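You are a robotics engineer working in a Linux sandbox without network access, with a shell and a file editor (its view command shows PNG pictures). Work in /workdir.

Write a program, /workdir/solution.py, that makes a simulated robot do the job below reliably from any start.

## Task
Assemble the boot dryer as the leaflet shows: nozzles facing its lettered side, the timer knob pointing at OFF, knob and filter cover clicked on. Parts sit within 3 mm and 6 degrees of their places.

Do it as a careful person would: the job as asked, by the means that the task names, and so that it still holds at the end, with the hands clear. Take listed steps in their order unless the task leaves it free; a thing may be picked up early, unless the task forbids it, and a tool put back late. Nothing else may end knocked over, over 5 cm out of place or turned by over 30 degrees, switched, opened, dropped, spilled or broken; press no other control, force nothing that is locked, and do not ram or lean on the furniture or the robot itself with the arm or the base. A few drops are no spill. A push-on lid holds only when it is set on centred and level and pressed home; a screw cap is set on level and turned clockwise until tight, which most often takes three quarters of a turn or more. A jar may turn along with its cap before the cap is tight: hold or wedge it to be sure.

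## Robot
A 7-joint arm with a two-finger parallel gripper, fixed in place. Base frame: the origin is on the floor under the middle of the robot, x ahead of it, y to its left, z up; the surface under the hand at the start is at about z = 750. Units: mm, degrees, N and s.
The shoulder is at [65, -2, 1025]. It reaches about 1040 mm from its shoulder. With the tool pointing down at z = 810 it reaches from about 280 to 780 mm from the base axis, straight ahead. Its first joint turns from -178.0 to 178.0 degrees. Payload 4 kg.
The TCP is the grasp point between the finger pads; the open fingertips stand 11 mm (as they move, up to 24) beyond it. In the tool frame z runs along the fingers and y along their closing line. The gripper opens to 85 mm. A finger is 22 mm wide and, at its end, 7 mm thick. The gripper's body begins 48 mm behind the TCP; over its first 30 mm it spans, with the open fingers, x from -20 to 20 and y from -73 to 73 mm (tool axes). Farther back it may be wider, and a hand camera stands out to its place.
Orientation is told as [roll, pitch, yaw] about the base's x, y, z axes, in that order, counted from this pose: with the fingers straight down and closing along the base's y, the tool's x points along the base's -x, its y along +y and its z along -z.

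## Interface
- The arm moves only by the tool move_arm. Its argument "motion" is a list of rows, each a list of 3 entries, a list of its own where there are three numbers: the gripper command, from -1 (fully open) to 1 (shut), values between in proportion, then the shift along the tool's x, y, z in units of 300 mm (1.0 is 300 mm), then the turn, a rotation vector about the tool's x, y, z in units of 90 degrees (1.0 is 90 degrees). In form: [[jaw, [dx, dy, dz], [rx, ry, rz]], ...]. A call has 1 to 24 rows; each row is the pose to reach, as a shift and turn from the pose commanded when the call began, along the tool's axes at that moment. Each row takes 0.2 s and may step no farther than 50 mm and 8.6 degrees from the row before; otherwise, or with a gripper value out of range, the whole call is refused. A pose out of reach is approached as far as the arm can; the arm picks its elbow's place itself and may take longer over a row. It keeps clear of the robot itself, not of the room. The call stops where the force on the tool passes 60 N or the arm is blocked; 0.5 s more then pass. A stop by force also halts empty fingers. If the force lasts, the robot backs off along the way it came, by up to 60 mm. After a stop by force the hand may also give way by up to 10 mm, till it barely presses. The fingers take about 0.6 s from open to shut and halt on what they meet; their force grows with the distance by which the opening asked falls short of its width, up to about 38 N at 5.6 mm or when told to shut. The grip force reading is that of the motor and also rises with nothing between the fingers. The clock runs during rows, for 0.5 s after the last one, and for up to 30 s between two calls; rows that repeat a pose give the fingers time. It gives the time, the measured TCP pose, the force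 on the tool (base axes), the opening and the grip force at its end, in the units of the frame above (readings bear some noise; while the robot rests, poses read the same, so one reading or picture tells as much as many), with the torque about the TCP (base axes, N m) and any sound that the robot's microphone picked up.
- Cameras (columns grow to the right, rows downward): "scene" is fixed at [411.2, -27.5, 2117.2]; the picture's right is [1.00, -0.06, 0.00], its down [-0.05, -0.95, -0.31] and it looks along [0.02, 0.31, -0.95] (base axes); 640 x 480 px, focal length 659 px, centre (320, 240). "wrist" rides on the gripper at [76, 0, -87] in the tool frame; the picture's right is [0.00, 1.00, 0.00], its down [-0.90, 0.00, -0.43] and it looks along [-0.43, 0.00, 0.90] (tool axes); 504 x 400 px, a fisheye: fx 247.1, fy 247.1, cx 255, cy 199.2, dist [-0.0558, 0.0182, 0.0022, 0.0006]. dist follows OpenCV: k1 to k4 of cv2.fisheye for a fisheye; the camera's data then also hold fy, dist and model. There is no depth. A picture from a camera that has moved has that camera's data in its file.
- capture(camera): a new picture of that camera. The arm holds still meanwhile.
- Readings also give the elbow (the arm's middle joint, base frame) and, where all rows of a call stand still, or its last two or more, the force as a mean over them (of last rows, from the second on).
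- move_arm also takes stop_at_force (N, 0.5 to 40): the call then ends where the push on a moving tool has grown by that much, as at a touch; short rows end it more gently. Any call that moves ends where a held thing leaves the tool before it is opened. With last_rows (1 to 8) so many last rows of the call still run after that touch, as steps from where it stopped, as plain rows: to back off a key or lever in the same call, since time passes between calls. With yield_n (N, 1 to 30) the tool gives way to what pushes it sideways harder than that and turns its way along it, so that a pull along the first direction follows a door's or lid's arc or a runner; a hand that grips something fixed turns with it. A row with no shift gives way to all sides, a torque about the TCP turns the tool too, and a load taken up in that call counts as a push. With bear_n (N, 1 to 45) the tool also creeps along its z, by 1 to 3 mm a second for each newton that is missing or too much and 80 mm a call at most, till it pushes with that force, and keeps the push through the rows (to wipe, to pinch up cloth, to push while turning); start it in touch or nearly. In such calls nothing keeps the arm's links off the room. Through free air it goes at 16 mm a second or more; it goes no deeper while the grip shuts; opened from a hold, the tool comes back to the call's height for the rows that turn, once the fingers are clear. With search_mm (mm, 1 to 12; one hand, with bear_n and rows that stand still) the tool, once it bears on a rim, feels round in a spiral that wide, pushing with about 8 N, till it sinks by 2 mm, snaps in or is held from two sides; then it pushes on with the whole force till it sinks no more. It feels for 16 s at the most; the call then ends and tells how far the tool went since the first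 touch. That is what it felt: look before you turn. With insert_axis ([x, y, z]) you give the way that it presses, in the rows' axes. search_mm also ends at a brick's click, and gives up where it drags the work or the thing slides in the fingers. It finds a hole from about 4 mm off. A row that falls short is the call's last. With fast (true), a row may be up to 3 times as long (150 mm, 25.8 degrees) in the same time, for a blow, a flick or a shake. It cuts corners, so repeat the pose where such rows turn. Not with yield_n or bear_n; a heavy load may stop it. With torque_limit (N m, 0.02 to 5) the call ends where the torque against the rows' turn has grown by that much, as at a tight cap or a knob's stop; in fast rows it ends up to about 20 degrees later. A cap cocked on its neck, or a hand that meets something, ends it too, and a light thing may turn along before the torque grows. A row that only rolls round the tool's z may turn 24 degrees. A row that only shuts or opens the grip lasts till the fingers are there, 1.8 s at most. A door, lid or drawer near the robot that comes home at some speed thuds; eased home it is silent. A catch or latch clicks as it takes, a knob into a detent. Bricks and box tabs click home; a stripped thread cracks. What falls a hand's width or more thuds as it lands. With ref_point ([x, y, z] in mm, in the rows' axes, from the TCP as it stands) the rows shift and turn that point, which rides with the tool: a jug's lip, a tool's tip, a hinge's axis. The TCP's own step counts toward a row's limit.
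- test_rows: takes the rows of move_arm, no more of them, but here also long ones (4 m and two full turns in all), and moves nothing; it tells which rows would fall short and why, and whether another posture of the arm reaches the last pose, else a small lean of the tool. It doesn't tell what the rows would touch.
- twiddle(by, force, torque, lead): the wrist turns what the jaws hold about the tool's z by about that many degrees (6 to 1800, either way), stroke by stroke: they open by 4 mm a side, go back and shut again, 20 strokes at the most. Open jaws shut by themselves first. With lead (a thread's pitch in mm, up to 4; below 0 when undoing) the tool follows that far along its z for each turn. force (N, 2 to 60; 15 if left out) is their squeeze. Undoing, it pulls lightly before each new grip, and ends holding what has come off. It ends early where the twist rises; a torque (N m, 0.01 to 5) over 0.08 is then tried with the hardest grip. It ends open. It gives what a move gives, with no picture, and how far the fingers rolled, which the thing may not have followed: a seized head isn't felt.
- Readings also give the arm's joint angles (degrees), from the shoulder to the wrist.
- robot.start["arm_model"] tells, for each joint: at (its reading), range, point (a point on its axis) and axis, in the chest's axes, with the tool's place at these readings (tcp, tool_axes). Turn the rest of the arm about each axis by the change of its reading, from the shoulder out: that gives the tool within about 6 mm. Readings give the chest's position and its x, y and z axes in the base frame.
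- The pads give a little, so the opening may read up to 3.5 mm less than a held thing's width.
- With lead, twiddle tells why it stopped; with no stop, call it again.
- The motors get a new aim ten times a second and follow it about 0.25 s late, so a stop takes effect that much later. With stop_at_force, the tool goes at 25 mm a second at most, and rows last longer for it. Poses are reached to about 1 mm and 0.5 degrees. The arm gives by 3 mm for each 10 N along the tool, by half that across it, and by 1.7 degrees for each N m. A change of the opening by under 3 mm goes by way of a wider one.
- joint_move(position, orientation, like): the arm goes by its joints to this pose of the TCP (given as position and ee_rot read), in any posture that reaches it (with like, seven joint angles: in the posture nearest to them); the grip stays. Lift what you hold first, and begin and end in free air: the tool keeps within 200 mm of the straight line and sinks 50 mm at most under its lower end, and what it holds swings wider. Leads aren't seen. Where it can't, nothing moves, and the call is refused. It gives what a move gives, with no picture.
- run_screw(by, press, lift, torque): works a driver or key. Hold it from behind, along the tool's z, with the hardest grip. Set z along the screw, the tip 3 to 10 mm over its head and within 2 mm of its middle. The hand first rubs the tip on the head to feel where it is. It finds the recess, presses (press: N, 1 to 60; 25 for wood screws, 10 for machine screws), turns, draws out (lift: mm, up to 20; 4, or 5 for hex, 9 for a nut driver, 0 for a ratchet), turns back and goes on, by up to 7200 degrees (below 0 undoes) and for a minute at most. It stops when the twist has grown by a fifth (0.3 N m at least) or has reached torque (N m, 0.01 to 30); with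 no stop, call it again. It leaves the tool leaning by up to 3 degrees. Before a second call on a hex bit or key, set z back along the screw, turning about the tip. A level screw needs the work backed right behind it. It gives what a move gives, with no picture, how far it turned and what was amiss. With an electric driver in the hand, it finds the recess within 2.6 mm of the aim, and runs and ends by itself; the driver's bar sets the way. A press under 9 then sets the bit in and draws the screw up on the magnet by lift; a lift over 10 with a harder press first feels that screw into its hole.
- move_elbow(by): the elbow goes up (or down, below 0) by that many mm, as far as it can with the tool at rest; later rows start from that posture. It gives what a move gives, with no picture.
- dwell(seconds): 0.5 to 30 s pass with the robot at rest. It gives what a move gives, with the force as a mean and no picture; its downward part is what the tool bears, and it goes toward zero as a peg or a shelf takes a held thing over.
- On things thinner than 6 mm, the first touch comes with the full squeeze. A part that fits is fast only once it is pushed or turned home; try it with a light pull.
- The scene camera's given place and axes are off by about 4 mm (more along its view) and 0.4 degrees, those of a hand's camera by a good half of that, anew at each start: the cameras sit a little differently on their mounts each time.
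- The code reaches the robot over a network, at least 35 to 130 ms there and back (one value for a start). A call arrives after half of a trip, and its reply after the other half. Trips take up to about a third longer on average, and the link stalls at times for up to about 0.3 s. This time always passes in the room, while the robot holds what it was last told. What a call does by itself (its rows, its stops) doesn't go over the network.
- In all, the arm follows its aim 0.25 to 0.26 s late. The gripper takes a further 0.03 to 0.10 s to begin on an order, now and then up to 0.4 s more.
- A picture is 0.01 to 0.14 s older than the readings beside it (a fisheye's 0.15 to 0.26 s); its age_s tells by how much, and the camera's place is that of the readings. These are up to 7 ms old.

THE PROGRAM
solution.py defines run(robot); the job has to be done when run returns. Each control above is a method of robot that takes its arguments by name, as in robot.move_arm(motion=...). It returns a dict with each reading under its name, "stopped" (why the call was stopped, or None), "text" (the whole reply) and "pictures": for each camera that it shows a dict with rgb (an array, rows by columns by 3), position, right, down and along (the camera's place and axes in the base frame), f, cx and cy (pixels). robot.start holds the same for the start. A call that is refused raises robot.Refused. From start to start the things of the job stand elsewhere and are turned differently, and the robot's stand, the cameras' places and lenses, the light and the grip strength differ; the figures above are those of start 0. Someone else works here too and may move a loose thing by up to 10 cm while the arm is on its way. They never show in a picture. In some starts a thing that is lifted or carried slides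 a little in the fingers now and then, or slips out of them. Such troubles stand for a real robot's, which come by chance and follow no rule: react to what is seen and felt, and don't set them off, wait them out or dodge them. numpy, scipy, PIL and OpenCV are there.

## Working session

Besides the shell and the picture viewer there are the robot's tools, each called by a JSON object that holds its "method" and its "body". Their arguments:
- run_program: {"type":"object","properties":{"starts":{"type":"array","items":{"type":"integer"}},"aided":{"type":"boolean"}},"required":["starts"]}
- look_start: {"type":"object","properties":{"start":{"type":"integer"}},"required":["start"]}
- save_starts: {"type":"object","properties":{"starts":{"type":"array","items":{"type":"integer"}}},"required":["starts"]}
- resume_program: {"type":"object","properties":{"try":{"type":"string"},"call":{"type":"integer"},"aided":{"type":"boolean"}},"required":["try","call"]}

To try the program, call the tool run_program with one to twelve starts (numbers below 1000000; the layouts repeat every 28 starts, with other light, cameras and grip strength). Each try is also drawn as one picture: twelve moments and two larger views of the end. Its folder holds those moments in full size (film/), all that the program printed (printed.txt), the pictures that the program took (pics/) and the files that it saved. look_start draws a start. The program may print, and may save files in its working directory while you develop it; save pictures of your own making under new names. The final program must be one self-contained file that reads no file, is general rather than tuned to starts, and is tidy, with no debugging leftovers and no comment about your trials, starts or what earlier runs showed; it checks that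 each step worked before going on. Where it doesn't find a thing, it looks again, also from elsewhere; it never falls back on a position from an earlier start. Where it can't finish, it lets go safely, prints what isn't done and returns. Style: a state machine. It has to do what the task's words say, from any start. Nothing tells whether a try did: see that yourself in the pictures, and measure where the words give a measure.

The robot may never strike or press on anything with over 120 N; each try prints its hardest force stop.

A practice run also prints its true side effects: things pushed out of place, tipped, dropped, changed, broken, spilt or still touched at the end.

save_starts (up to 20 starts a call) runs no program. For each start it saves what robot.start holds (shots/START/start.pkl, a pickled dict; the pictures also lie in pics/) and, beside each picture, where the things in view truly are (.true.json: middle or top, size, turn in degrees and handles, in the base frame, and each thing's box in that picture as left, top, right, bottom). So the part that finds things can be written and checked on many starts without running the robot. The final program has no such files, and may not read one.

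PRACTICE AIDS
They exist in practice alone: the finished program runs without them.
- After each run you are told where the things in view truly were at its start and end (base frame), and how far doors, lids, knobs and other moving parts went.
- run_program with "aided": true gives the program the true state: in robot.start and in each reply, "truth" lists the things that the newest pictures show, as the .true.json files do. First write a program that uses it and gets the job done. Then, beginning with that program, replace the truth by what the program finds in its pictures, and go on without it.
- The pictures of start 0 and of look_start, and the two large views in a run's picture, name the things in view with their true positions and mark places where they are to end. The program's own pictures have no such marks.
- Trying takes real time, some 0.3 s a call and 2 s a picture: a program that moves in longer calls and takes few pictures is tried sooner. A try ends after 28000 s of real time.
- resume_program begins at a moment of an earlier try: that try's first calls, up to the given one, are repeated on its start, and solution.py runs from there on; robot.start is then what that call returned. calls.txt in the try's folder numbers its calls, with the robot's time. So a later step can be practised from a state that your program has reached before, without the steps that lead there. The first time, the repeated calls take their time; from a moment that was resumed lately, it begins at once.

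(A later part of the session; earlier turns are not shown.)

```bash
cd /workdir && ls -la . src && cat src/10_geom.py src/20_mesh.py
```

```text
.:
total 26336
drwxr-xr-x  8 agent agent     4096 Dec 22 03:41 .
drwxr-xr-x 22 root  root      4096 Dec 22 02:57 ..
-rw-r--r--  1 agent agent     1871 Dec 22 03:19 c1.py
-rw-r--r--  1 agent agent      601 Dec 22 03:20 c2.py
-rw-r--r--  1 agent agent     1749 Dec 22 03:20 c3.py
-rw-r--r--  1 agent agent      599 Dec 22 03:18 cal0.pkl
-rw-r--r--  1 agent agent     2401 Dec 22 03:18 cal_base.py
-rw-r--r--  1 agent agent     2623 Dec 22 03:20 calib.py
-rw-r--r--  1 agent agent 14043054 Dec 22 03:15 data_a.pkl
-rw-r--r--  1 agent agent 12826638 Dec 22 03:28 data_c.pkl
-rw-r--r--  1 agent agent     1639 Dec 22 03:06 explore_lib.py
-rw-r--r--  1 agent agent     2174 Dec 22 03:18 fit0.py
-rw-r--r--  1 agent agent      593 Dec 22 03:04 mont.py
drwxr-xr-x  2 agent agent     4096 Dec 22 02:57 pics
drwxr-xr-x  9 agent agent     4096 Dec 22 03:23 runs
drwxr-xr-x 30 agent agent     4096 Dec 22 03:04 shots
-rw-r--r--  1 agent agent     4246 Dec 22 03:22 solution.py
drwxr-xr-x  2 agent agent     4096 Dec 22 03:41 src
drwxr-xr-x  3 agent agent     4096 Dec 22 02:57 start0
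-rw-r--r--  1 agent agent     1932 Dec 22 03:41 t1.py
-rw-r--r--  1 agent agent      314 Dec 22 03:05 truth.py
drwxr-xr-x  2 agent agent     4096 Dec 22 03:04 v
-rw-r--r--  1 agent agent     1340 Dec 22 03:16 vis0.py

src:
total 44
drwxr-xr-x 2 agent agent  4096 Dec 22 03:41 .
drwxr-xr-x 8 agent agent  4096 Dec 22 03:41 ..
-rw-r--r-- 1 agent agent  1876 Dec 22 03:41 10_geom.py
-rw-r--r-- 1 agent agent  5674 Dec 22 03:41 20_mesh.py
-rw-r--r-- 1 agent agent  6883 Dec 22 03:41 30_kit.py
-rw-r--r-- 1 agent agent 12723 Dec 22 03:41 40_vision.py
import itertools
from dataclasses import dataclass, field
from enum import Enum, auto
from functools import cached_property, lru_cache

import cv2
import numpy as np
from scipy.spatial.transform import Rotation

# ----------------------------------------------------------------------------
# Rigid motions. A pose is a 4 x 4 matrix; lengths in mm, angles in degrees.
# ----------------------------------------------------------------------------

UP = np.array([0.0, 0.0, 1.0])
TOOL_DOWN = np.diag([-1.0, 1.0, -1.0])


def pose(position=(0, 0, 0), rotation=None):
    result = np.eye(4)
    result[:3, 3] = position
    if rotation is not None:
        result[:3, :3] = rotation
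    return result


def turn(vector):
    """Rotation matrix of a rotation vector."""
    return cv2.Rodrigues(np.radians(np.asarray(vector, float)))[0]


def turn_vector(rotation):
    return Rotation.from_matrix(rotation[:3, :3]).as_rotvec(degrees=True)


def yawed(angle):
    return turn([0, 0, angle])


def inverse(frame):
    return pose(-frame[:3, :3].T @ frame[:3, 3], frame[:3, :3].T)


def apply(frame, points):
    return np.asarray(points) @ frame[:3, :3].T + frame[:3, 3]


def nudged(frame, change, about):
    """frame after a shift and a turn (six numbers) along the axes of the pose about."""
    return about @ pose(change[:3], turn(change[3:6])) @ inverse(about) @ frame


def shifted(frame, offset):
    return pose(frame[:3, 3] + offset, frame[:3, :3])


def unit(vectors):
    return vectors / (np.linalg.norm(vectors, axis=-1, keepdims=True) + 1e-12)


def wrap(angle):
    return (angle + 180.0) % 360.0 - 180.0


def heading(vector):
    return float(np.degrees(np.arctan2(vector[1], vector[0])))


def tilt_of(frame):
    return float(np.degrees(np.arccos(np.clip(frame[2, 2], -1, 1))))


def flat_distance(a, b):
    return float(np.hypot(a[0] - b[0], a[1] - b[1]))


# ----------------------------------------------------------------------------
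# Shapes: surfaces lofted through rings, with a rough colour for each band.
# ----------------------------------------------------------------------------

BACKDROP = (165, 165, 165)
HOLE = (25, 25, 25)


def ring(radius, z, at=(0, 0), sides=40):
    angles = np.arange(sides) * 2 * np.pi / sides
    return np.c_[at[0] + radius * np.cos(angles), at[1] + radius * np.sin(angles), np.full(sides, z)]


def oval(ahead, z, tilt, half_width, half_depth, sides=40):
    """A cross-section of a duct that bends towards -y."""
    section = ring(1.0, 0.0, sides=sides) * (half_width, half_depth, 0)
    return apply(pose((0, -ahead, z), turn([tilt, 0, 0])), section)


def lathe(profile, at=(0, 0), sides=40):
    """A loft from rows of (radius, height, colour of the band up to the next row)."""
    return [(ring(r, float(z), at, sides), colour) for r, z, colour in profile]


def block(low, high, colour=None):
    (x0, y0, z0), (x1, y1, z1) = low, high
    corners = np.array([[x0, y0], [x1, y0], [x1, y1], [x0, y1]], float)
    middle = np.tile(corners.mean(0), (4, 1))
    levels = ((middle, z0), (corners, z0), (corners, z1), (middle, z1))
    return [(np.c_[xy, np.full(4, z)], colour) for xy, z in levels]


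class Shape:
    """A mesh of quads. Bands without a colour hide things but give no edges."""

    def __init__(self, *lofts):
        self.lofts = lofts
        quads, colours, edges = [], [], []
        for loft in lofts:
            first, sides = len(quads), len(loft[0][0])
            for band, ((low, colour), (high, _)) in enumerate(zip(loft, loft[1:])):
                for k in range(sides):
                    n, here = (k + 1) % sides, len(quads)
                    quads.append([low[k], low[n], high[n], high[k]])
                    colours.append(colour or (np.nan,) * 3)
                    edges.append((low[n], high[n], here, first + band * sides + n))
                    if band:
                        edges.append((low[k], low[n], here - sides, here))
        self.quads, self.colours = np.array(quads), np.array(colours, float)
        self.normals = unit(np.cross(self.quads[:, 2] - self.quads[:, 0], self.quads[:, 3] - self.quads[:, 1]))
        self.middles = self.quads.mean(1)
        self.ends = np.array([edge[:2] for edge in edges])
        self.faces = np.array([edge[2:] for edge in edges])
        self.corners = np.unique(self.quads.reshape(-1, 3), axis=0)
        self.centre = (self.corners.min(0) + self.corners.max(0)) / 2
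        self.radius = np.linalg.norm(self.corners - self.centre, axis=1).max()

    def moved_lofts(self, frame):
        return [[(apply(frame, points), colour) for points, colour in loft] for loft in self.lofts]

    @cached_property
    def cloud(self):
        """Points spread over the surface, for clearance checks."""
        spacing = 4.0 if self.radius < 100 else 7.0
        points = []
        for a, b, c, d in self.quads:
            across = max(np.linalg.norm(b - a), np.linalg.norm(c - d))
            s = np.linspace(0, 1, int(across / spacing) + 2)[:, None, None]
            t = np.linspace(0, 1, int(np.linalg.norm(d - a) / spacing) + 2)[None, :, None]
            points.append(((a + s * (b - a)) * (1 - t) + (d + s * (c - d)) * t).reshape(-1, 3))
        points = np.vstack(points)
        return points[np.unique(np.round(points / spacing), axis=0, return_index=True)[1]]

    def facing(self, eye):
        return np.sum(self.normals * (eye - self.middles), 1) > 0

    def outline(self, eye, spacing):
        """Points on the edges that face eye, with their tangents, the way into the nearer
        band, the colour step towards it, and whether they stand against the backdrop."""
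        front = self.facing(eye)
        a, b = self.faces.T
        near, far = np.where(front[a], a, b), np.where(front[a], b, a)
        outer = (front[a] != front[b]) & np.any(self.colours[far] != HOLE, 1)
        step = self.colours[near] - np.where(outer[:, None], BACKDROP, self.colours[far])
        keep = np.flatnonzero(front[near] & (np.nan_to_num(np.abs(step)).max(1) > 0))
        span = self.ends[keep, 1] - self.ends[keep, 0]
        run = np.r_[0, np.cumsum(np.linalg.norm(span, axis=1))]
        along = np.arange(spacing / 2, run[-1], spacing)
        index = np.searchsorted(run, along, side="right") - 1
        share = (along - run[index]) / np.diff(run)[index]
        edge = keep[index]
        points = self.ends[edge, 0] + span[index] * share[:, None]
        inward = unit(self.middles[near[edge]] - self.ends[edge].mean(1))
        return points, unit(span[index]), inward, step[edge], outer[edge]

    def hides(self, eye, points):
        """Which of the points lie behind this shape as seen from eye."""
        rays = points - eye
        reach = np.linalg.norm(rays, axis=1)
        rays = rays / reach[:, None]
        hidden = np.zeros(len(points), bool)
        near = np.linalg.norm(np.cross(rays, self.centre - eye), axis=1) < self.radius
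        if near.any():
            front = self.facing(eye)
            corners, normals = self.quads[front] - eye, self.normals[front]
            inside = np.ones((near.sum(), len(corners)), bool)
            for k in range(4):
                inside &= rays[near] @ np.cross(corners[:, k - 1], corners[:, k]).T <= 1e-9
            ray, face = np.nonzero(inside)
            ray = np.flatnonzero(near)[ray]
            slope = np.minimum(np.sum(rays[ray] * normals[face], 1), -1e-9)
            depth = np.sum(corners[face, 0] * normals[face], 1) / slope
            hidden[ray[depth < reach[ray] - 3]] = True
        return hidden
```

```bash
cd /workdir && cat src/30_kit.py src/40_vision.py
```

```text
# ----------------------------------------------------------------------------
# The kit. Every part has its origin under its axis; nozzle mouths, the knob's
# pointer and the base's lettered side all face -y.
# ----------------------------------------------------------------------------

GREY, TEAL, ORANGE = (115, 115, 115), (20, 90, 90), (215, 85, 30)
BLACK, BLUE, RED = (40, 40, 40), (45, 75, 150), (150, 45, 45)
COLLAR, PAPER = (70, 70, 70), (235, 235, 235)
DECK_HEIGHT = 52.0
DECK_HALF = np.array([115.0, 75.0])
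SOCKETS = [(-80, -43), (80, -43), (-80, 43), (80, 43)]
WELL, SHAFT = (0, 36), (0, -40)
UPRIGHT, ON_SIDE, INVERTED = np.eye(3), turn([90, 0, 0]), turn([180, 0, 0])


def spigot(colour):
    return lathe([(0, 0, colour), (13.5, 0, colour), (14.8, 2, colour), (14.8, 16, colour), (19, 16, colour)])


def tube_shape(height, colour):
    top = [(19, height - 0.4, colour), (15.3, height - 0.4, HOLE), (15.3, 17, HOLE), (0, 17, HOLE)]
    return Shape(spigot(colour) + lathe(top))


def puck_shape(radius, height, colour):
    return Shape(lathe([(0, 0, colour), (radius, 0, colour), (radius, height - 0.8, colour),
                        (radius - 0.8, height, colour), (0, height, colour)]))


def nozzle_shape():
    sections = [(0, 35.4, 0, 19, 19), (2.2, 49.1, 22, 19.5, 17.6), (12, 63.2, 48, 20.7, 14.4),
                (27.2, 72.9, 56, 20.8, 9.8), (35.6, 75.9, 70, 19.2, 8.2)]
    mouth = [(35.6, 75.9, 70, 17.2, 6.2), (35.6, 75.9, 70, 0, 0)]
    return Shape(spigot(ORANGE) + [(oval(*s), ORANGE) for s in sections] + [(oval(*s), HOLE) for s in mouth])


def base_shape():
    def collar(outer, inner, top, at):
        return lathe([(0, DECK_HEIGHT, COLLAR), (outer, DECK_HEIGHT, COLLAR), (outer, top, COLLAR),
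                      (inner, top, HOLE), (inner, DECK_HEIGHT, HOLE), (0, DECK_HEIGHT, HOLE)], at)

    shaft = lathe([(0, DECK_HEIGHT, None), (3, DECK_HEIGHT, None), (3, 66, None), (0, 66, None)], SHAFT, 6)
    return Shape(block((*-DECK_HALF, 0), (*DECK_HALF, DECK_HEIGHT - 0.2)), shaft,
                 collar(25, 21, 74, WELL), *(collar(21, 15.4, 70, at) for at in SOCKETS))


def leaflet_shape():
    def level(half, y, z, depth):
        return np.array([[-half, y, z], [half, y, z], [half, y + depth, z], [-half, y + depth, z]], float), PAPER

    sheet = [level(0, -96, 0, 0), level(210, -96, 0, 2), level(210, 52, 265, 2), level(0, 52, 265, 0)]
    return Shape(sheet, block((-130, 15, 0), (130, 96, 150)))


@dataclass(frozen=True, eq=False)
class Kind:
    name: str
    shape: Shape
    colour: tuple = None
    width: float = 0.0          # between the pads
    holds: tuple = ()           # (ahead, height, tilt of the section, how far the fingertips go past it)
    rests: tuple = (UPRIGHT,)   # ways to lie on a flat surface, the wanted one first
    directed: bool = False      # its turn about the vertical matters
    clicks: bool = False


FILTER = Kind("odour filter", puck_shape(20, 34, BLACK), BLACK, 40, ((0, 25, 0, 9), (0, 17, 0, 5)),
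              (UPRIGHT, ON_SIDE))
COVER = Kind("filter cover", puck_shape(28.5, 24, BLUE), BLUE, 57, ((0, 13, 0, 8), (0, 13, 0, 3)),
             (UPRIGHT, ON_SIDE, INVERTED), clicks=True)
KNOB = Kind("timer knob", puck_shape(16, 18, RED), RED, 32, ((0, 11, 0, 7), (0, 12, 0, 1)),
            (UPRIGHT, ON_SIDE, INVERTED), directed=True, clicks=True)
TUBE = Kind("air tube", tube_shape(96, GREY), GREY, 38, ((0, 70, 0, 18), (0, 56, 0, 8)),
            (UPRIGHT, ON_SIDE, INVERTED))
EXTENSION = Kind("extension tube", tube_shape(66, TEAL), TEAL, 38, ((0, 45, 0, 18), (0, 42, 0, 8)),
                 (UPRIGHT, ON_SIDE, INVERTED))
NOZZLE = Kind("nozzle", nozzle_shape(), ORANGE, 40, ((2, 48, 0, 18), (2.2, 49, 22, 8), (0, 27, 0, 7)),
              (UPRIGHT, turn([0, 88, 0]), turn([0, -88, 0]), turn([110, 0, 0]), turn([-90, 0, 0])), directed=True)
BASE = Kind("base", base_shape())
LEAFLET = Kind("leaflet", leaflet_shape())


@dataclass(frozen=True, eq=False)
class Seat:
    kind: Kind
    at: tuple
    height: float   # of the seated part's underside
    depth: float    # how far it slides in after it meets the rim
    hover: float    # how far above its place it can be moved sideways

    @property
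    def frame(self):
        return pose((*self.at, self.height))


# The leaflet's steps in their order; seats within one step may be filled in any order.
STEPS = [
    [Seat(FILTER, WELL, 52, 22, 28)],
    [Seat(COVER, WELL, 66, 8, 26)],
    [Seat(KNOB, SHAFT, 53, 13, 19)],
    [Seat(TUBE, at, 54, 16, 22) for at in SOCKETS],
    [Seat(EXTENSION, at, 134, 16, 22) for at in SOCKETS[2:]],
    [Seat(NOZZLE, at, 134, 16, 22) for at in SOCKETS[:2]],
    [Seat(NOZZLE, at, 184, 16, 22) for at in SOCKETS[2:]],
]
SEATS = [seat for step in STEPS for seat in step]
PART_KINDS = (FILTER, COVER, KNOB, TUBE, EXTENSION, NOZZLE)


@dataclass(eq=False)
class Thing:
    kind: Kind
    frame: np.ndarray
    seat: Seat = None

    @property
    def centre(self):
        return apply(self.frame, self.kind.shape.centre)

    @property
    def body(self):
        return self.kind.shape, self.frame


@lru_cache(maxsize=4)
def dryer_shape(seats):
    """The base with the parts of these seats on it."""
    return Shape(*BASE.shape.lofts, *(loft for seat in seats for loft in seat.kind.shape.moved_lofts(seat.frame)))


def resting_pose(kind, rotation, place, floor):
    """The part so turned, with its middle over place and its lowest point on the floor."""
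    origin = np.r_[place[:2], 0] - rotation @ kind.shape.centre
    origin[2] = floor - (kind.shape.corners @ rotation[2]).min()
    return pose(origin, rotation)


# ----------------------------------------------------------------------------
# The hand, as boxes in the tool frame.
# ----------------------------------------------------------------------------

FULL_OPENING = 85.0
CAMERA_IN_TOOL = pose((75.7, 0, -86.6), turn([0, -25.47, 0]) @ yawed(90))


def tip_length(opening):
    """How far the fingertips stand beyond the TCP; they swing on 57 mm links."""
    return np.sqrt(57.15 ** 2 - (opening / 2 - 5) ** 2) - 32.1


def finger_boxes(opening):
    y, tip = opening / 2, tip_length(opening)
    right = [((-11, y, tip - 7), (11, y + 7.5, tip)),
             ((-11, y, tip - 39), (11, y + 13.5, tip - 6)),
             ((-16, y - 2, tip - 52), (16, y + 31, tip - 38)),
             ((-19, max(y - 14, 0), -50), (19, min(y + 44, 75), tip - 50))]
    left = [((x0, -y1, z0), (x1, -y0, z1)) for (x0, y0, z0), (x1, y1, z1) in right]
    return right + left + [((-20, -75, -100), (20, 75, -48)), ((-32, -42, -102), (32, 42, -78))]


HOUSING_BOXES = [((60, -14, -114), (98, 14, -80)), ((35, -10, -125), (70, 10, -98)),
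                 ((35, -46, -168), (78, 46, -133)), ((-55, -18, -119), (-30, 18, -80))]


@lru_cache(maxsize=32)
def hand_shape(opening):
    return Shape(*(block(*box) for box in finger_boxes(opening)))


# ----------------------------------------------------------------------------
# Vision: the outline of a shape is matched to the edges in pictures.
# A "body" is a pair of a shape and its pose.
# ----------------------------------------------------------------------------

FISHEYE_HALF_ANGLE = np.radians(58)


def sample(image, pixels):
    flat = pixels.reshape(-1, 2).astype(np.float32)
    grid = np.resize(flat, (len(flat) // 1024 + 1, 1024, 2)) if len(flat) else np.zeros((1, 1, 2), np.float32)
    values = cv2.remap(image, grid, None, cv2.INTER_LINEAR, borderMode=cv2.BORDER_REPLICATE)
    return values.reshape(-1, *image.shape[2:])[:len(flat)].reshape(pixels.shape[:-1] + image.shape[2:])


class View:
    """A picture. lens holds the camera's correction: shift, turn, and focal length in per cent."""

    def __init__(self, picture, lens, opening=None):
        rgb = np.asarray(picture["rgb"], np.float32)
        height, width = rgb.shape[:2]
        typical = np.percentile(rgb[:height * 3 // 5, width // 5:-width // 5].reshape(-1, 3), 60, axis=0)
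        self.rgb = rgb * np.float32(150 / np.clip(typical.mean(), 80, 220))
        axes = Rotation.from_matrix(np.c_[picture["right"], picture["down"], picture["along"]]).as_matrix()
        self.given = pose(picture["position"], axes)
        self.focal = np.array([picture["f"], picture.get("fy", picture["f"])])
        self.middle = np.array([picture["cx"], picture["cy"]])
        self.size = np.array([width, height])
        self.dist = picture["dist"] if picture.get("model") == "fisheye" else None
        self.lens = lens
        self.tool = self.given @ inverse(CAMERA_IN_TOOL)
        self.blockers = [] if opening is None else [(hand_shape(round(np.clip(opening, 0, 85))), self.tool)]
        self._blurred = {}

    def frame(self, lens=None):
        lens = self.lens if lens is None else lens
        return self.given @ pose(lens[:3], turn(lens[3:6]))

    @property
    def eye(self):
        return self.frame()[:3, 3]

    def project(self, points, lens=None):
        lens = self.lens if lens is None else lens
        local = apply(inverse(self.frame(lens)), points)
        if self.dist is None:
            scale = 1 / np.maximum(local[..., 2], 1.0)
        else:
            off_axis = np.hypot(local[..., 0], local[..., 1]) + 1e-9
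            angle = np.arctan2(off_axis, local[..., 2])
            scale = angle * np.polyval([*self.dist[::-1], 1], angle ** 2) / off_axis
        return self.middle + self.focal * (1 + lens[6] / 100) * local[..., :2] * scale[..., None]

    def mm_per_pixel(self, point):
        return np.linalg.norm(point - self.eye) / self.focal[0]

    def in_picture(self, pixels):
        inside = np.all((pixels > 3) & (pixels < self.size - 4), -1)
        if self.dist is not None:
            inside &= np.linalg.norm(pixels - self.middle, axis=-1) < self.focal[0] * FISHEYE_HALF_ANGLE
        return inside

    def sees(self, points, bodies=()):
        seen = self.in_picture(self.project(points))
        for shape, frame in (*self.blockers, *bodies):
            back = inverse(frame)
            seen[seen] = ~shape.hides(apply(back, self.eye), apply(back, points[seen]))
        return seen

    def blurred(self, sigma):
        """The picture and its gradients along columns and rows, blurred by about sigma pixels."""
        sigma = 0.7 * 1.4 ** max(0, round(np.log(sigma / 0.7) / np.log(1.4)))
        if sigma not in self._blurred:
            image = cv2.GaussianBlur(self.rgb, (0, 0), sigma)
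            slopes = [cv2.Sobel(image, -1, dx, 1 - dx, scale=(sigma + 0.6) / 8) for dx in (1, 0)]
            self._blurred[sigma] = image, *slopes
        return self._blurred[sigma]

    def rectified(self, frame, half, cell):
        """The picture on the xy plane of frame (rows along y), and the points of that grid."""
        ticks = np.arange(-half, half + cell / 2, cell)
        points = apply(frame, np.dstack([*np.meshgrid(ticks, ticks), np.zeros((len(ticks),) * 2)]))
        return sample(self.blurred(0.7)[0], self.project(points)), points


class Outline:
    """The visible edge points of a body in one view."""

    def __init__(self, view, body, others, spacing):
        shape, frame = body
        back = inverse(frame)
        eye = apply(back, view.eye)
        points, tangents, inward, step, outer = shape.outline(eye, spacing)
        exposed = ~shape.hides(eye, points)
        placed = apply(frame, points)
        pixels = view.project(placed)
        along = unit(view.project(apply(frame, points + tangents / 10)) - pixels)
        normals = np.c_[along[:, 1], -along[:, 0]]
        normals *= np.sign(np.sum(normals * (view.project(apply(frame, points + inward / 10)) - pixels), 1))[:, None]
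        keep = exposed & view.sees(placed, others)
        grey = step.mean(1, keepdims=True)
        self.view, self.share = view, keep.sum() / max(exposed.sum(), 1)
        self.points, self.pixels, self.normals, self.outer = points[keep], pixels[keep], normals[keep], outer[keep]
        self.tint = unit(step - 0.7 * grey)[keep]
        self.either_way = (outer & (np.abs(step).max(1) < 60))[keep]

    def __len__(self):
        return len(self.points)

    def agreement(self, frames, blur):
        """For each pose and point, from 0 to 1, how well the picture shows the expected edge."""
        pixels = self.view.project(np.einsum("fij,pj->fpi", frames[:, :3, :3], self.points) + frames[:, None, :3, 3])
        gx, gy = (np.einsum("fpc,pc->fp", sample(image, pixels), self.tint) for image in self.view.blurred(blur)[1:])
        across = gx * self.normals[:, 0] + gy * self.normals[:, 1]
        across = np.where(self.either_way, across, np.maximum(across, 0))
        return across ** 2 / (gx ** 2 + gy ** 2 + 30) * self.view.in_picture(pixels)

    def edges(self, reach):
        """The offset along each normal to the fitting edge, NaN where there is none."""
        ticks = np.arange(-reach - 0.5, reach + 0.51, 0.25)
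        profile = sample(self.view.blurred(0.7)[0], self.pixels[:, None] + self.normals[:, None] * ticks[:, None])
        slope = np.einsum("ptc,pc->pt", profile[:, 4:] - profile[:, :-4], self.tint)
        slope = np.where(self.either_way[:, None], np.abs(slope), slope)
        ticks, before, here, after = ticks[3:-3], slope[:, :-2], slope[:, 1:-1], slope[:, 2:]
        peaks = (here >= before) & (here > after) & (here > 4) & (self.outer[:, None] | (np.abs(ticks) <= 2))
        merit = np.where(peaks, np.sqrt(np.abs(here)) * np.exp(-1.4 * (ticks / reach) ** 2), 0)
        best = np.arange(len(merit)), merit.argmax(1)
        bend = np.minimum(before[best] - 2 * here[best] + after[best], -1e-6)
        offsets = ticks[best[1]] + 0.125 * (before[best] - after[best]) / bend
        return np.where(merit[best] > 0, offsets, np.nan)


def outlines(views, body, others=(), pixels_apart=2.0):
    """The body's outlines in the views that show a fair part of it."""
    shape, frame = body
    found = []
    for view in views:
        spacing = max(pixels_apart * view.mm_per_pixel(apply(frame, shape.centre)), shape.radius / 40)
        outline = Outline(view, body, others, spacing)
        if len(outline) >= 10 and outline.share > 0.15:
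            found.append(outline)
    return found


def best_of(views, body, frames, step, others=()):
    """Of poses near the body's own and about step mm apart, the best match and its score."""
    scores, weight = np.zeros(len(frames)), 1e-9
    for outline in outlines(views, body, others, 3.0):
        blur = 0.5 * step / outline.view.mm_per_pixel(apply(body[1], body[0].centre))
        scores += outline.agreement(frames, blur).mean(1) * outline.share
        weight += outline.share
    best = scores.argmax()
    return frames[best], scores[best] / weight


def slid_about(frame, about, xs, ys, zs):
    """The pose shifted over a grid along the axes of about."""
    offsets = np.array(list(itertools.product(xs, ys, zs))) @ about[:3, :3].T
    frames = np.tile(frame, (len(offsets), 1, 1))
    frames[:, :3, 3] += offsets
    return frames


def span(half, step):
    return np.arange(-(half // step), half // step + 1) * step


def fit(views, body, about, slack, others=(), reaches=(3.0, 2.0, 1.5), lens_slack=None):
    """Refine a pose. slack is how far it may shift and turn along the axes of about.
    With lens_slack the correction of the views' camera is refined along with it."""
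    shape, start = body
    lens = views[0].lens
    slack = np.r_[slack, np.zeros(7) if lens_slack is None else lens_slack]
    free = np.flatnonzero(slack)
    guess = np.r_[np.zeros(6), lens]
    for reach in reaches:
        matches = []
        for outline in outlines(views, (shape, nudged(start, guess, about)), others):
            offsets = outline.edges(reach)
            hit = ~np.isnan(offsets)
            targets = outline.pixels[hit] + outline.normals[hit] * offsets[hit, None]
            matches.append((outline.view, outline.points[hit], outline.normals[hit], targets))
        count = sum(len(match[1]) for match in matches)
        if count < 10:
            break

        def misses(values):
            frame, trial = nudged(start, values, about), None if lens_slack is None else values[6:]
            return np.concatenate([np.sum(normals * (view.project(apply(frame, points), trial) - targets), 1)
                                   for view, points, normals, targets in matches])

        for _ in range(3):
            miss = misses(guess)
            slopes = np.array([misses(guess + 0.01 * np.eye(13)[k]) - miss for k in free]).T / 0.01
            weights = min(1, 40 * len(matches) / count) / 0.3 ** 2 / (1 + (4 * miss / reach) ** 2)
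            normal = slopes.T @ (slopes * weights[:, None]) + np.diag(slack[free] ** -2.0)
            guess[free] -= np.linalg.solve(normal, slopes.T @ (miss * weights) + guess[free] / slack[free] ** 2)
        if lens_slack is not None:
            lens[:] = guess[6:]
    return nudged(start, guess, about)


def quality(views, body, others=()):
    """From 0 to 1, how much of the outline the views confirm; and how many whole views that makes."""
    score, weight = 0.0, 1e-9
    for outline in outlines(views, body, others):
        sharp = np.abs(np.nan_to_num(outline.edges(2.0), nan=9)) < 1.0
        score += outline.share * np.mean(sharp * outline.agreement(body[1][None], 0.7)[0])
        weight += outline.share
    return score / weight, weight


def likeness(rgb, colour):
    """From 0 to 1, how near the colours are in hue to a part's."""
    def chroma(values):
        values = np.asarray(values, np.float32)
        return (values - values.mean(-1, keepdims=True)) / (values.mean(-1, keepdims=True) + 12)

    seen, wanted = chroma(rgb), chroma(colour)
    hue = np.clip((unit(seen) @ unit(wanted) - 0.9) / 0.06, 0, 1)
    return hue * np.clip(np.linalg.norm(seen, axis=-1) / np.linalg.norm(wanted) / 0.2 - 1.2, 0, 1)


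def darkness(rgb, cells):
    """How much darker each spot of a rectified picture is than its surroundings."""
    level = rgb.max(-1)
    around = cv2.morphologyEx(level, cv2.MORPH_CLOSE, cv2.getStructuringElement(cv2.MORPH_ELLIPSE, (cells, cells)))
    return 1 - level / (around + 1)


def peaks(score, points, least, apart, most):
    """The points at the highest local maxima of a score map."""
    top = (score >= cv2.dilate(score, np.ones((3, 3)))) & (score > least)
    found = []
    for point in points[top][np.argsort(-score[top])]:
        if all(flat_distance(point, other) > apart for other in found):
            found.append(point)
            if len(found) == most:
                break
    return found


def pointer_heading(view, frame):
    """The direction of the white line on the knob's top in the knob's frame, or None."""
    patch, points = view.rectified(frame @ pose((0, 0, 18)), 15, 0.25)
    flat = apply(inverse(frame), points)[..., :2]
    face = (np.linalg.norm(flat, axis=-1) < 14) & view.sees(points.reshape(-1, 3)).reshape(flat.shape[:2])
    if face.mean() < 0.4:
        return None
    white = np.where(face, patch[..., 1:].mean(-1) - np.median(patch[face][:, 1:]), 0)
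    count, labels = cv2.connectedComponents((white > max(0.45 * white.max(), 15)).astype(np.uint8))
    if count < 2:
        return None
    line = labels == max(range(1, count), key=lambda label: white[labels == label].sum())
    middle = np.average(flat[line], 0, white[line])
    spreads, axes = np.linalg.eigh(np.cov(flat[line].T, aweights=white[line]))
    along = axes[:, 1] * np.sign(axes[:, 1] @ middle)
    if not (2 < spreads[1] ** 0.5 < 5.5 and spreads[1] > 3 * spreads[0] and along @ unit(middle) > 0.93):
        return None
    return heading(along)
```

```bash
cd /workdir && cat t1.py explore_lib.py mont.py truth.py; cat solution.py
```

```text
import glob,pickle,time
for f in sorted(glob.glob('/workdir/src/[1-4]0*.py')): exec(open(f).read())
from mont import mont
L=pickle.load(open('data_a.pkl','rb'))
print(CAMERA_IN_TOOL.round(3))
lens=np.zeros(7)
V=[View(l['pic'],lens,l['read']['width']) for l in L if l['tag']=='base']
F=pose([440,451,750],yawed(127)); t=time.time()
for sub in([0,1,2,3],[0,4,5,7],[1,2,3,6],range(10)):
    lens[:]=0; W=[V[i] for i in sub]
    G=fit(W,(BASE.shape,F),F,[20,20,10,0,0,10],reaches=(7,4,2.5,1.5,1.5),lens_slack=[3,3,3,.4,.4,.4,.5])
    print(G[:3,3].round(2),round(heading(G[:,0]),2),lens.round(2),quality(W,(BASE.shape,G)),time.time()-t)
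C=pickle.load(open('data_c.pkl','rb')); ims=[]
def draw(v,body,others=(),z=2):
    im=cv2.resize(np.clip(v.rgb[:,:,::-1],0,255).astype(np.uint8),None,fx=z,fy=z,interpolation=cv2.INTER_CUBIC)
    for o in outlines([v],body,others):
        e=o.edges(1.5)
        for q,k in zip(o.pixels,e): cv2.circle(im,tuple(np.round((q+.5)*z-.5).astype(int)),1,(0,255,0) if abs(k)<1 else (255,0,255),-1)
    return im
K=dict(filter=(FILTER,43.7),cover=(COVER,27.9),knob=(KNOB,27.4),tube=(TUBE,91),teal=(EXTENSION,61),nozzle=(NOZZLE,58.5))
for l in C:
    n,w=l['tag'].split()
    if w=='done': continue
    k,h=K[n]; v=View(l['pic'],lens,l['read']['width']); t=time.time()
    H=pose([0,0,h],TOOL_DOWN@yawed(-90)); about=v.tool@pose([0,0,8])
    best=max((best_of([v],(k.shape,f),slid_about(f,v.tool,span(10,2),[0],span(14,2)),2) for f in [nudged(v.tool@H,[0,0,0,0,p,0],about) for p in span(12,3)]),key=lambda b:b[1])
    G=fit([v],(k.shape,best[0]),about,[5,.5,5,1,5,3 if k is NOZZLE else 0]); g=inverse(v.tool)@G
    print(l['tag'],g[:3,3].round(2),h,turn_vector(g[:3,:3]@H[:3,:3].T).round(1),round(best[1],2),np.round(quality([v],(k.shape,G)),2),round(time.time()-t,2),pointer_heading(v,G) if k is KNOB else '')
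    if w=='hover': ims.append(draw(v,(k.shape,G))[240:700,330:690])
mont(ims[:6],'v/a.png',6,.85)
import numpy as np, pickle, time
from scipy.spatial.transform import Rotation as Rot
R0=np.diag([-1.,1,-1])
def pose_of(r):
    return np.array(r['position'],float), Rot.from_euler('xyz',r['ee_rot'],degrees=True).as_matrix()@R0
def orient(yaw,lean=0):
    # lean>0: fingers point outward along heading yaw
    return Rot.from_euler('z',yaw,degrees=True).as_matrix()@Rot.from_euler('y',-lean,degrees=True).as_matrix()@R0
def euler(R):
    return Rot.from_matrix(R@R0).as_euler('xyz',degrees=True).tolist()
class Arm:
    def __init__(s,robot):
        s.r=robot; s.last=robot.start; s.p,s.R=pose_of(s.last); s.jaw=-1.0
    def go(s,p,R=None,jaw=None,step=45,turn=8,hold=0,**kw):
        p=np.array(p,float); R=s.R if R is None else R
        if jaw is not None: s.jaw=jaw
        while True:
            d=s.R.T@(p-s.p); w=Rot.from_matrix(s.R.T@R).as_rotvec(degrees=True)
            n=max(1,int(np.ceil(max(np.linalg.norm(d)/step,np.linalg.norm(w)/turn))))
            m=min(n,24-hold)
            rows=[[s.jaw,(d*k/n/300).tolist(),(w*k/n/90).tolist()] for k in range(1,m+1)]
            rows+=[rows[-1]]*hold
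            s.last=s.r.move_arm(motion=rows,**kw)
            s.p=s.p+s.R@(d*m/n); s.R=s.R@Rot.from_rotvec(w*m/n,degrees=True).as_matrix()
            pm,Rm=pose_of(s.last)
            if s.last['stopped'] or np.linalg.norm(pm-s.p)>5:
                print('STOP',s.last['stopped'],np.round(pm-s.p,1)); s.p,s.R=pm,Rm; return s.last
            if m==n: return s.last
    def jump(s,p,R,**kw):
        s.last=s.r.joint_move(position=list(map(float,p)),orientation=euler(R),**kw); s.p,s.R=np.array(p,float),R
        return s.last
import sys, cv2, numpy as np
def mont(files, out, cols=3, scale=1.0):
    ims=[cv2.imread(f) if isinstance(f,str) else f for f in files]
    ims=[cv2.resize(i,None,fx=scale,fy=scale,interpolation=cv2.INTER_CUBIC) for i in ims]
    h=max(i.shape[0] for i in ims); w=max(i.shape[1] for i in ims)
    rows=(len(ims)+cols-1)//cols
    M=np.zeros((rows*h,cols*w,3),np.uint8)
    for k,i in enumerate(ims):
        M[k//cols*h:k//cols*h+i.shape[0],k%cols*w:k%cols*w+i.shape[1]]=i
    cv2.imwrite(out,M)
if __name__=='__main__':
    mont(sys.argv[4:],sys.argv[1],int(sys.argv[2]),float(sys.argv[3]))
import json,pickle,numpy as np
def load(s):
    d=pickle.load(open(f'/workdir/shots/{s}/start.pkl','rb'))
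    T={}
    for c in('scene','wrist'):
        for t in json.load(open(f'/workdir/shots/{s}/pics/000_{c}.true.json'))['things']:
            T[(t['name'],tuple(t['centre']))]=t
    return d,list(T.values())
import numpy as np, pickle, time
from scipy.spatial.transform import Rotation as Rot
R0=np.diag([-1.,1,-1])
def pose_of(r):
    return np.array(r['position'],float), Rot.from_euler('xyz',r['ee_rot'],degrees=True).as_matrix()@R0
def orient(yaw,lean=0):
    # lean>0: fingers point outward along heading yaw
    return Rot.from_euler('z',yaw,degrees=True).as_matrix()@Rot.from_euler('y',-lean,degrees=True).as_matrix()@R0
def euler(R):
    return Rot.from_matrix(R@R0).as_euler('xyz',degrees=True).tolist()
class Arm:
    def __init__(s,robot):
        s.r=robot; s.last=robot.start; s.p,s.R=pose_of(s.last); s.jaw=-1.0
    def go(s,p,R=None,jaw=None,step=45,turn=8,hold=0,**kw):
        p=np.array(p,float); R=s.R if R is None else R
        if jaw is not None: s.jaw=jaw
        while True:
            d=s.R.T@(p-s.p); w=Rot.from_matrix(s.R.T@R).as_rotvec(degrees=True)
            n=max(1,int(np.ceil(max(np.linalg.norm(d)/step,np.linalg.norm(w)/turn))))
            m=min(n,24-hold)
            rows=[[s.jaw,(d*k/n/300).tolist(),(w*k/n/90).tolist()] for k in range(1,m+1)]
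            rows+=[rows[-1]]*hold
            s.last=s.r.move_arm(motion=rows,**kw)
            s.p=s.p+s.R@(d*m/n); s.R=s.R@Rot.from_rotvec(w*m/n,degrees=True).as_matrix()
            pm,Rm=pose_of(s.last)
            if s.last['stopped'] or np.linalg.norm(pm-s.p)>5:
                print('STOP',s.last['stopped'],np.round(pm-s.p,1)); s.p,s.R=pm,Rm; return s.last
            if m==n: return s.last
    def jump(s,p,R,**kw):
        s.last=s.r.joint_move(position=list(map(float,p)),orientation=euler(R),**kw); s.p,s.R=np.array(p,float),R
        return s.last
def run(robot):
    a=Arm(robot); bias=np.array([.11,1.02,.8]); Z=749.4; log=[]
    def rep(tag):
        r=a.last; p,R=pose_of(r)
        extra=[l for l in r['text'].split('\n') if l.split(':')[0] not in('clock','position','ee_rot','wrist_force','wrist_torque','width','gripper_force','joint angles','elbow','chest position','chest axes') and not l.startswith('joints allow')]
        print(tag,np.round(p+bias-[0,0,Z],1),r['ee_rot'],'F',r['wrist_force'],'w',r['width'],r['gripper_force'],extra,[k for k in r if k not in robot.start])
    def to(p,R=None,n=1,tol=.25,**kw):
        p=np.array(p,float)+[0,0,Z]-bias; R=a.R if R is None else R; es=[]
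        for i in range(n):
            a.p,a.R=pose_of(a.last); a.go(p,R,hold=2,**kw); e=pose_of(a.last)[0]-p; es.append(np.round(e,1).tolist())
            if np.abs(e).max()<tol: break
        if n>1: print('   servo',es)
    def shot(tag):
        c=robot.capture(camera='wrist'); log.append(dict(tag=tag,pic=c['pictures']['wrist'],read={k:v for k,v in a.last.items() if k not in('pictures',)},truth=c['truth'])); pickle.dump(log,open('data_c.pkl','wb'))
    def tip(w): return 11+57.15*(np.sqrt(1-((w/2-5)/57.15)**2)-.755)
    def jaw(w): a.p,a.R=pose_of(a.last); a.go(a.p,jaw=1-w/42.5,hold=3)
    yb=128.14; Bm=Rot.from_euler('z',yb,degrees=True).as_matrix()[:2,:2]; B=lambda x,y:np.array([438.03,453.95])+Bm@[x,y]
    def job(name,src,w,ztip,dst,zrim,depth,yaw0,yaw1,press=20):
        h=ztip+tip(w); R=orient(yaw0); H=max(200,zrim+h+60)
        jaw(w+18); to([*(pose_of(a.last)[0][:2]),max(H,pose_of(a.last)[0][2]-Z)]); to([*src,H],R); to([*src,h+60]); to([*src,h],n=3); jaw(0); rep(name+' grip')
        to([*src,H]); rep('lifted'); shot(name+' held')
        to([*dst,H],orient(yaw1)); to([*dst,zrim+h+4],n=4); shot(name+' hover'); print('   rim at',zrim+h)
        for k in range(1,int(depth/4)+4):
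            a.p,a.R=pose_of(a.last); a.go(a.p-[0,0,4],step=2,hold=1,stop_at_force=press); rep('   down')
            if a.last['stopped'] or a.last['wrist_force'][2]>press or pose_of(a.last)[0][2]+bias[2]-Z<zrim+h-depth+.5: break
        jaw(w+14); rep('open'); to([*dst,H]); shot(name+' done')
    job('filter',(285.98,412.3),40,21,B(0,36),74,19,218,218)
    job('cover',(421.19,187.01),57,8,B(0,36),74,30,218,218,35)
    job('knob',(236.4,317.69),32,4,B(0,-40),66,20,234-90,218,35)
    job('tube',(618.6,364.2),38,68,B(-80,43),70,25,218,218)
    job('teal',(317.45,317.18),38,38,B(-80,43),150,25,218,218)
    job('nozzle',(508.4,95.66),40,36,B(-80,43),200,25,222.8,218.14)
    job('tube',(259.52,517.21),38,68,B(80,-43)+[1.5,0],70,25,218,218,10)
```

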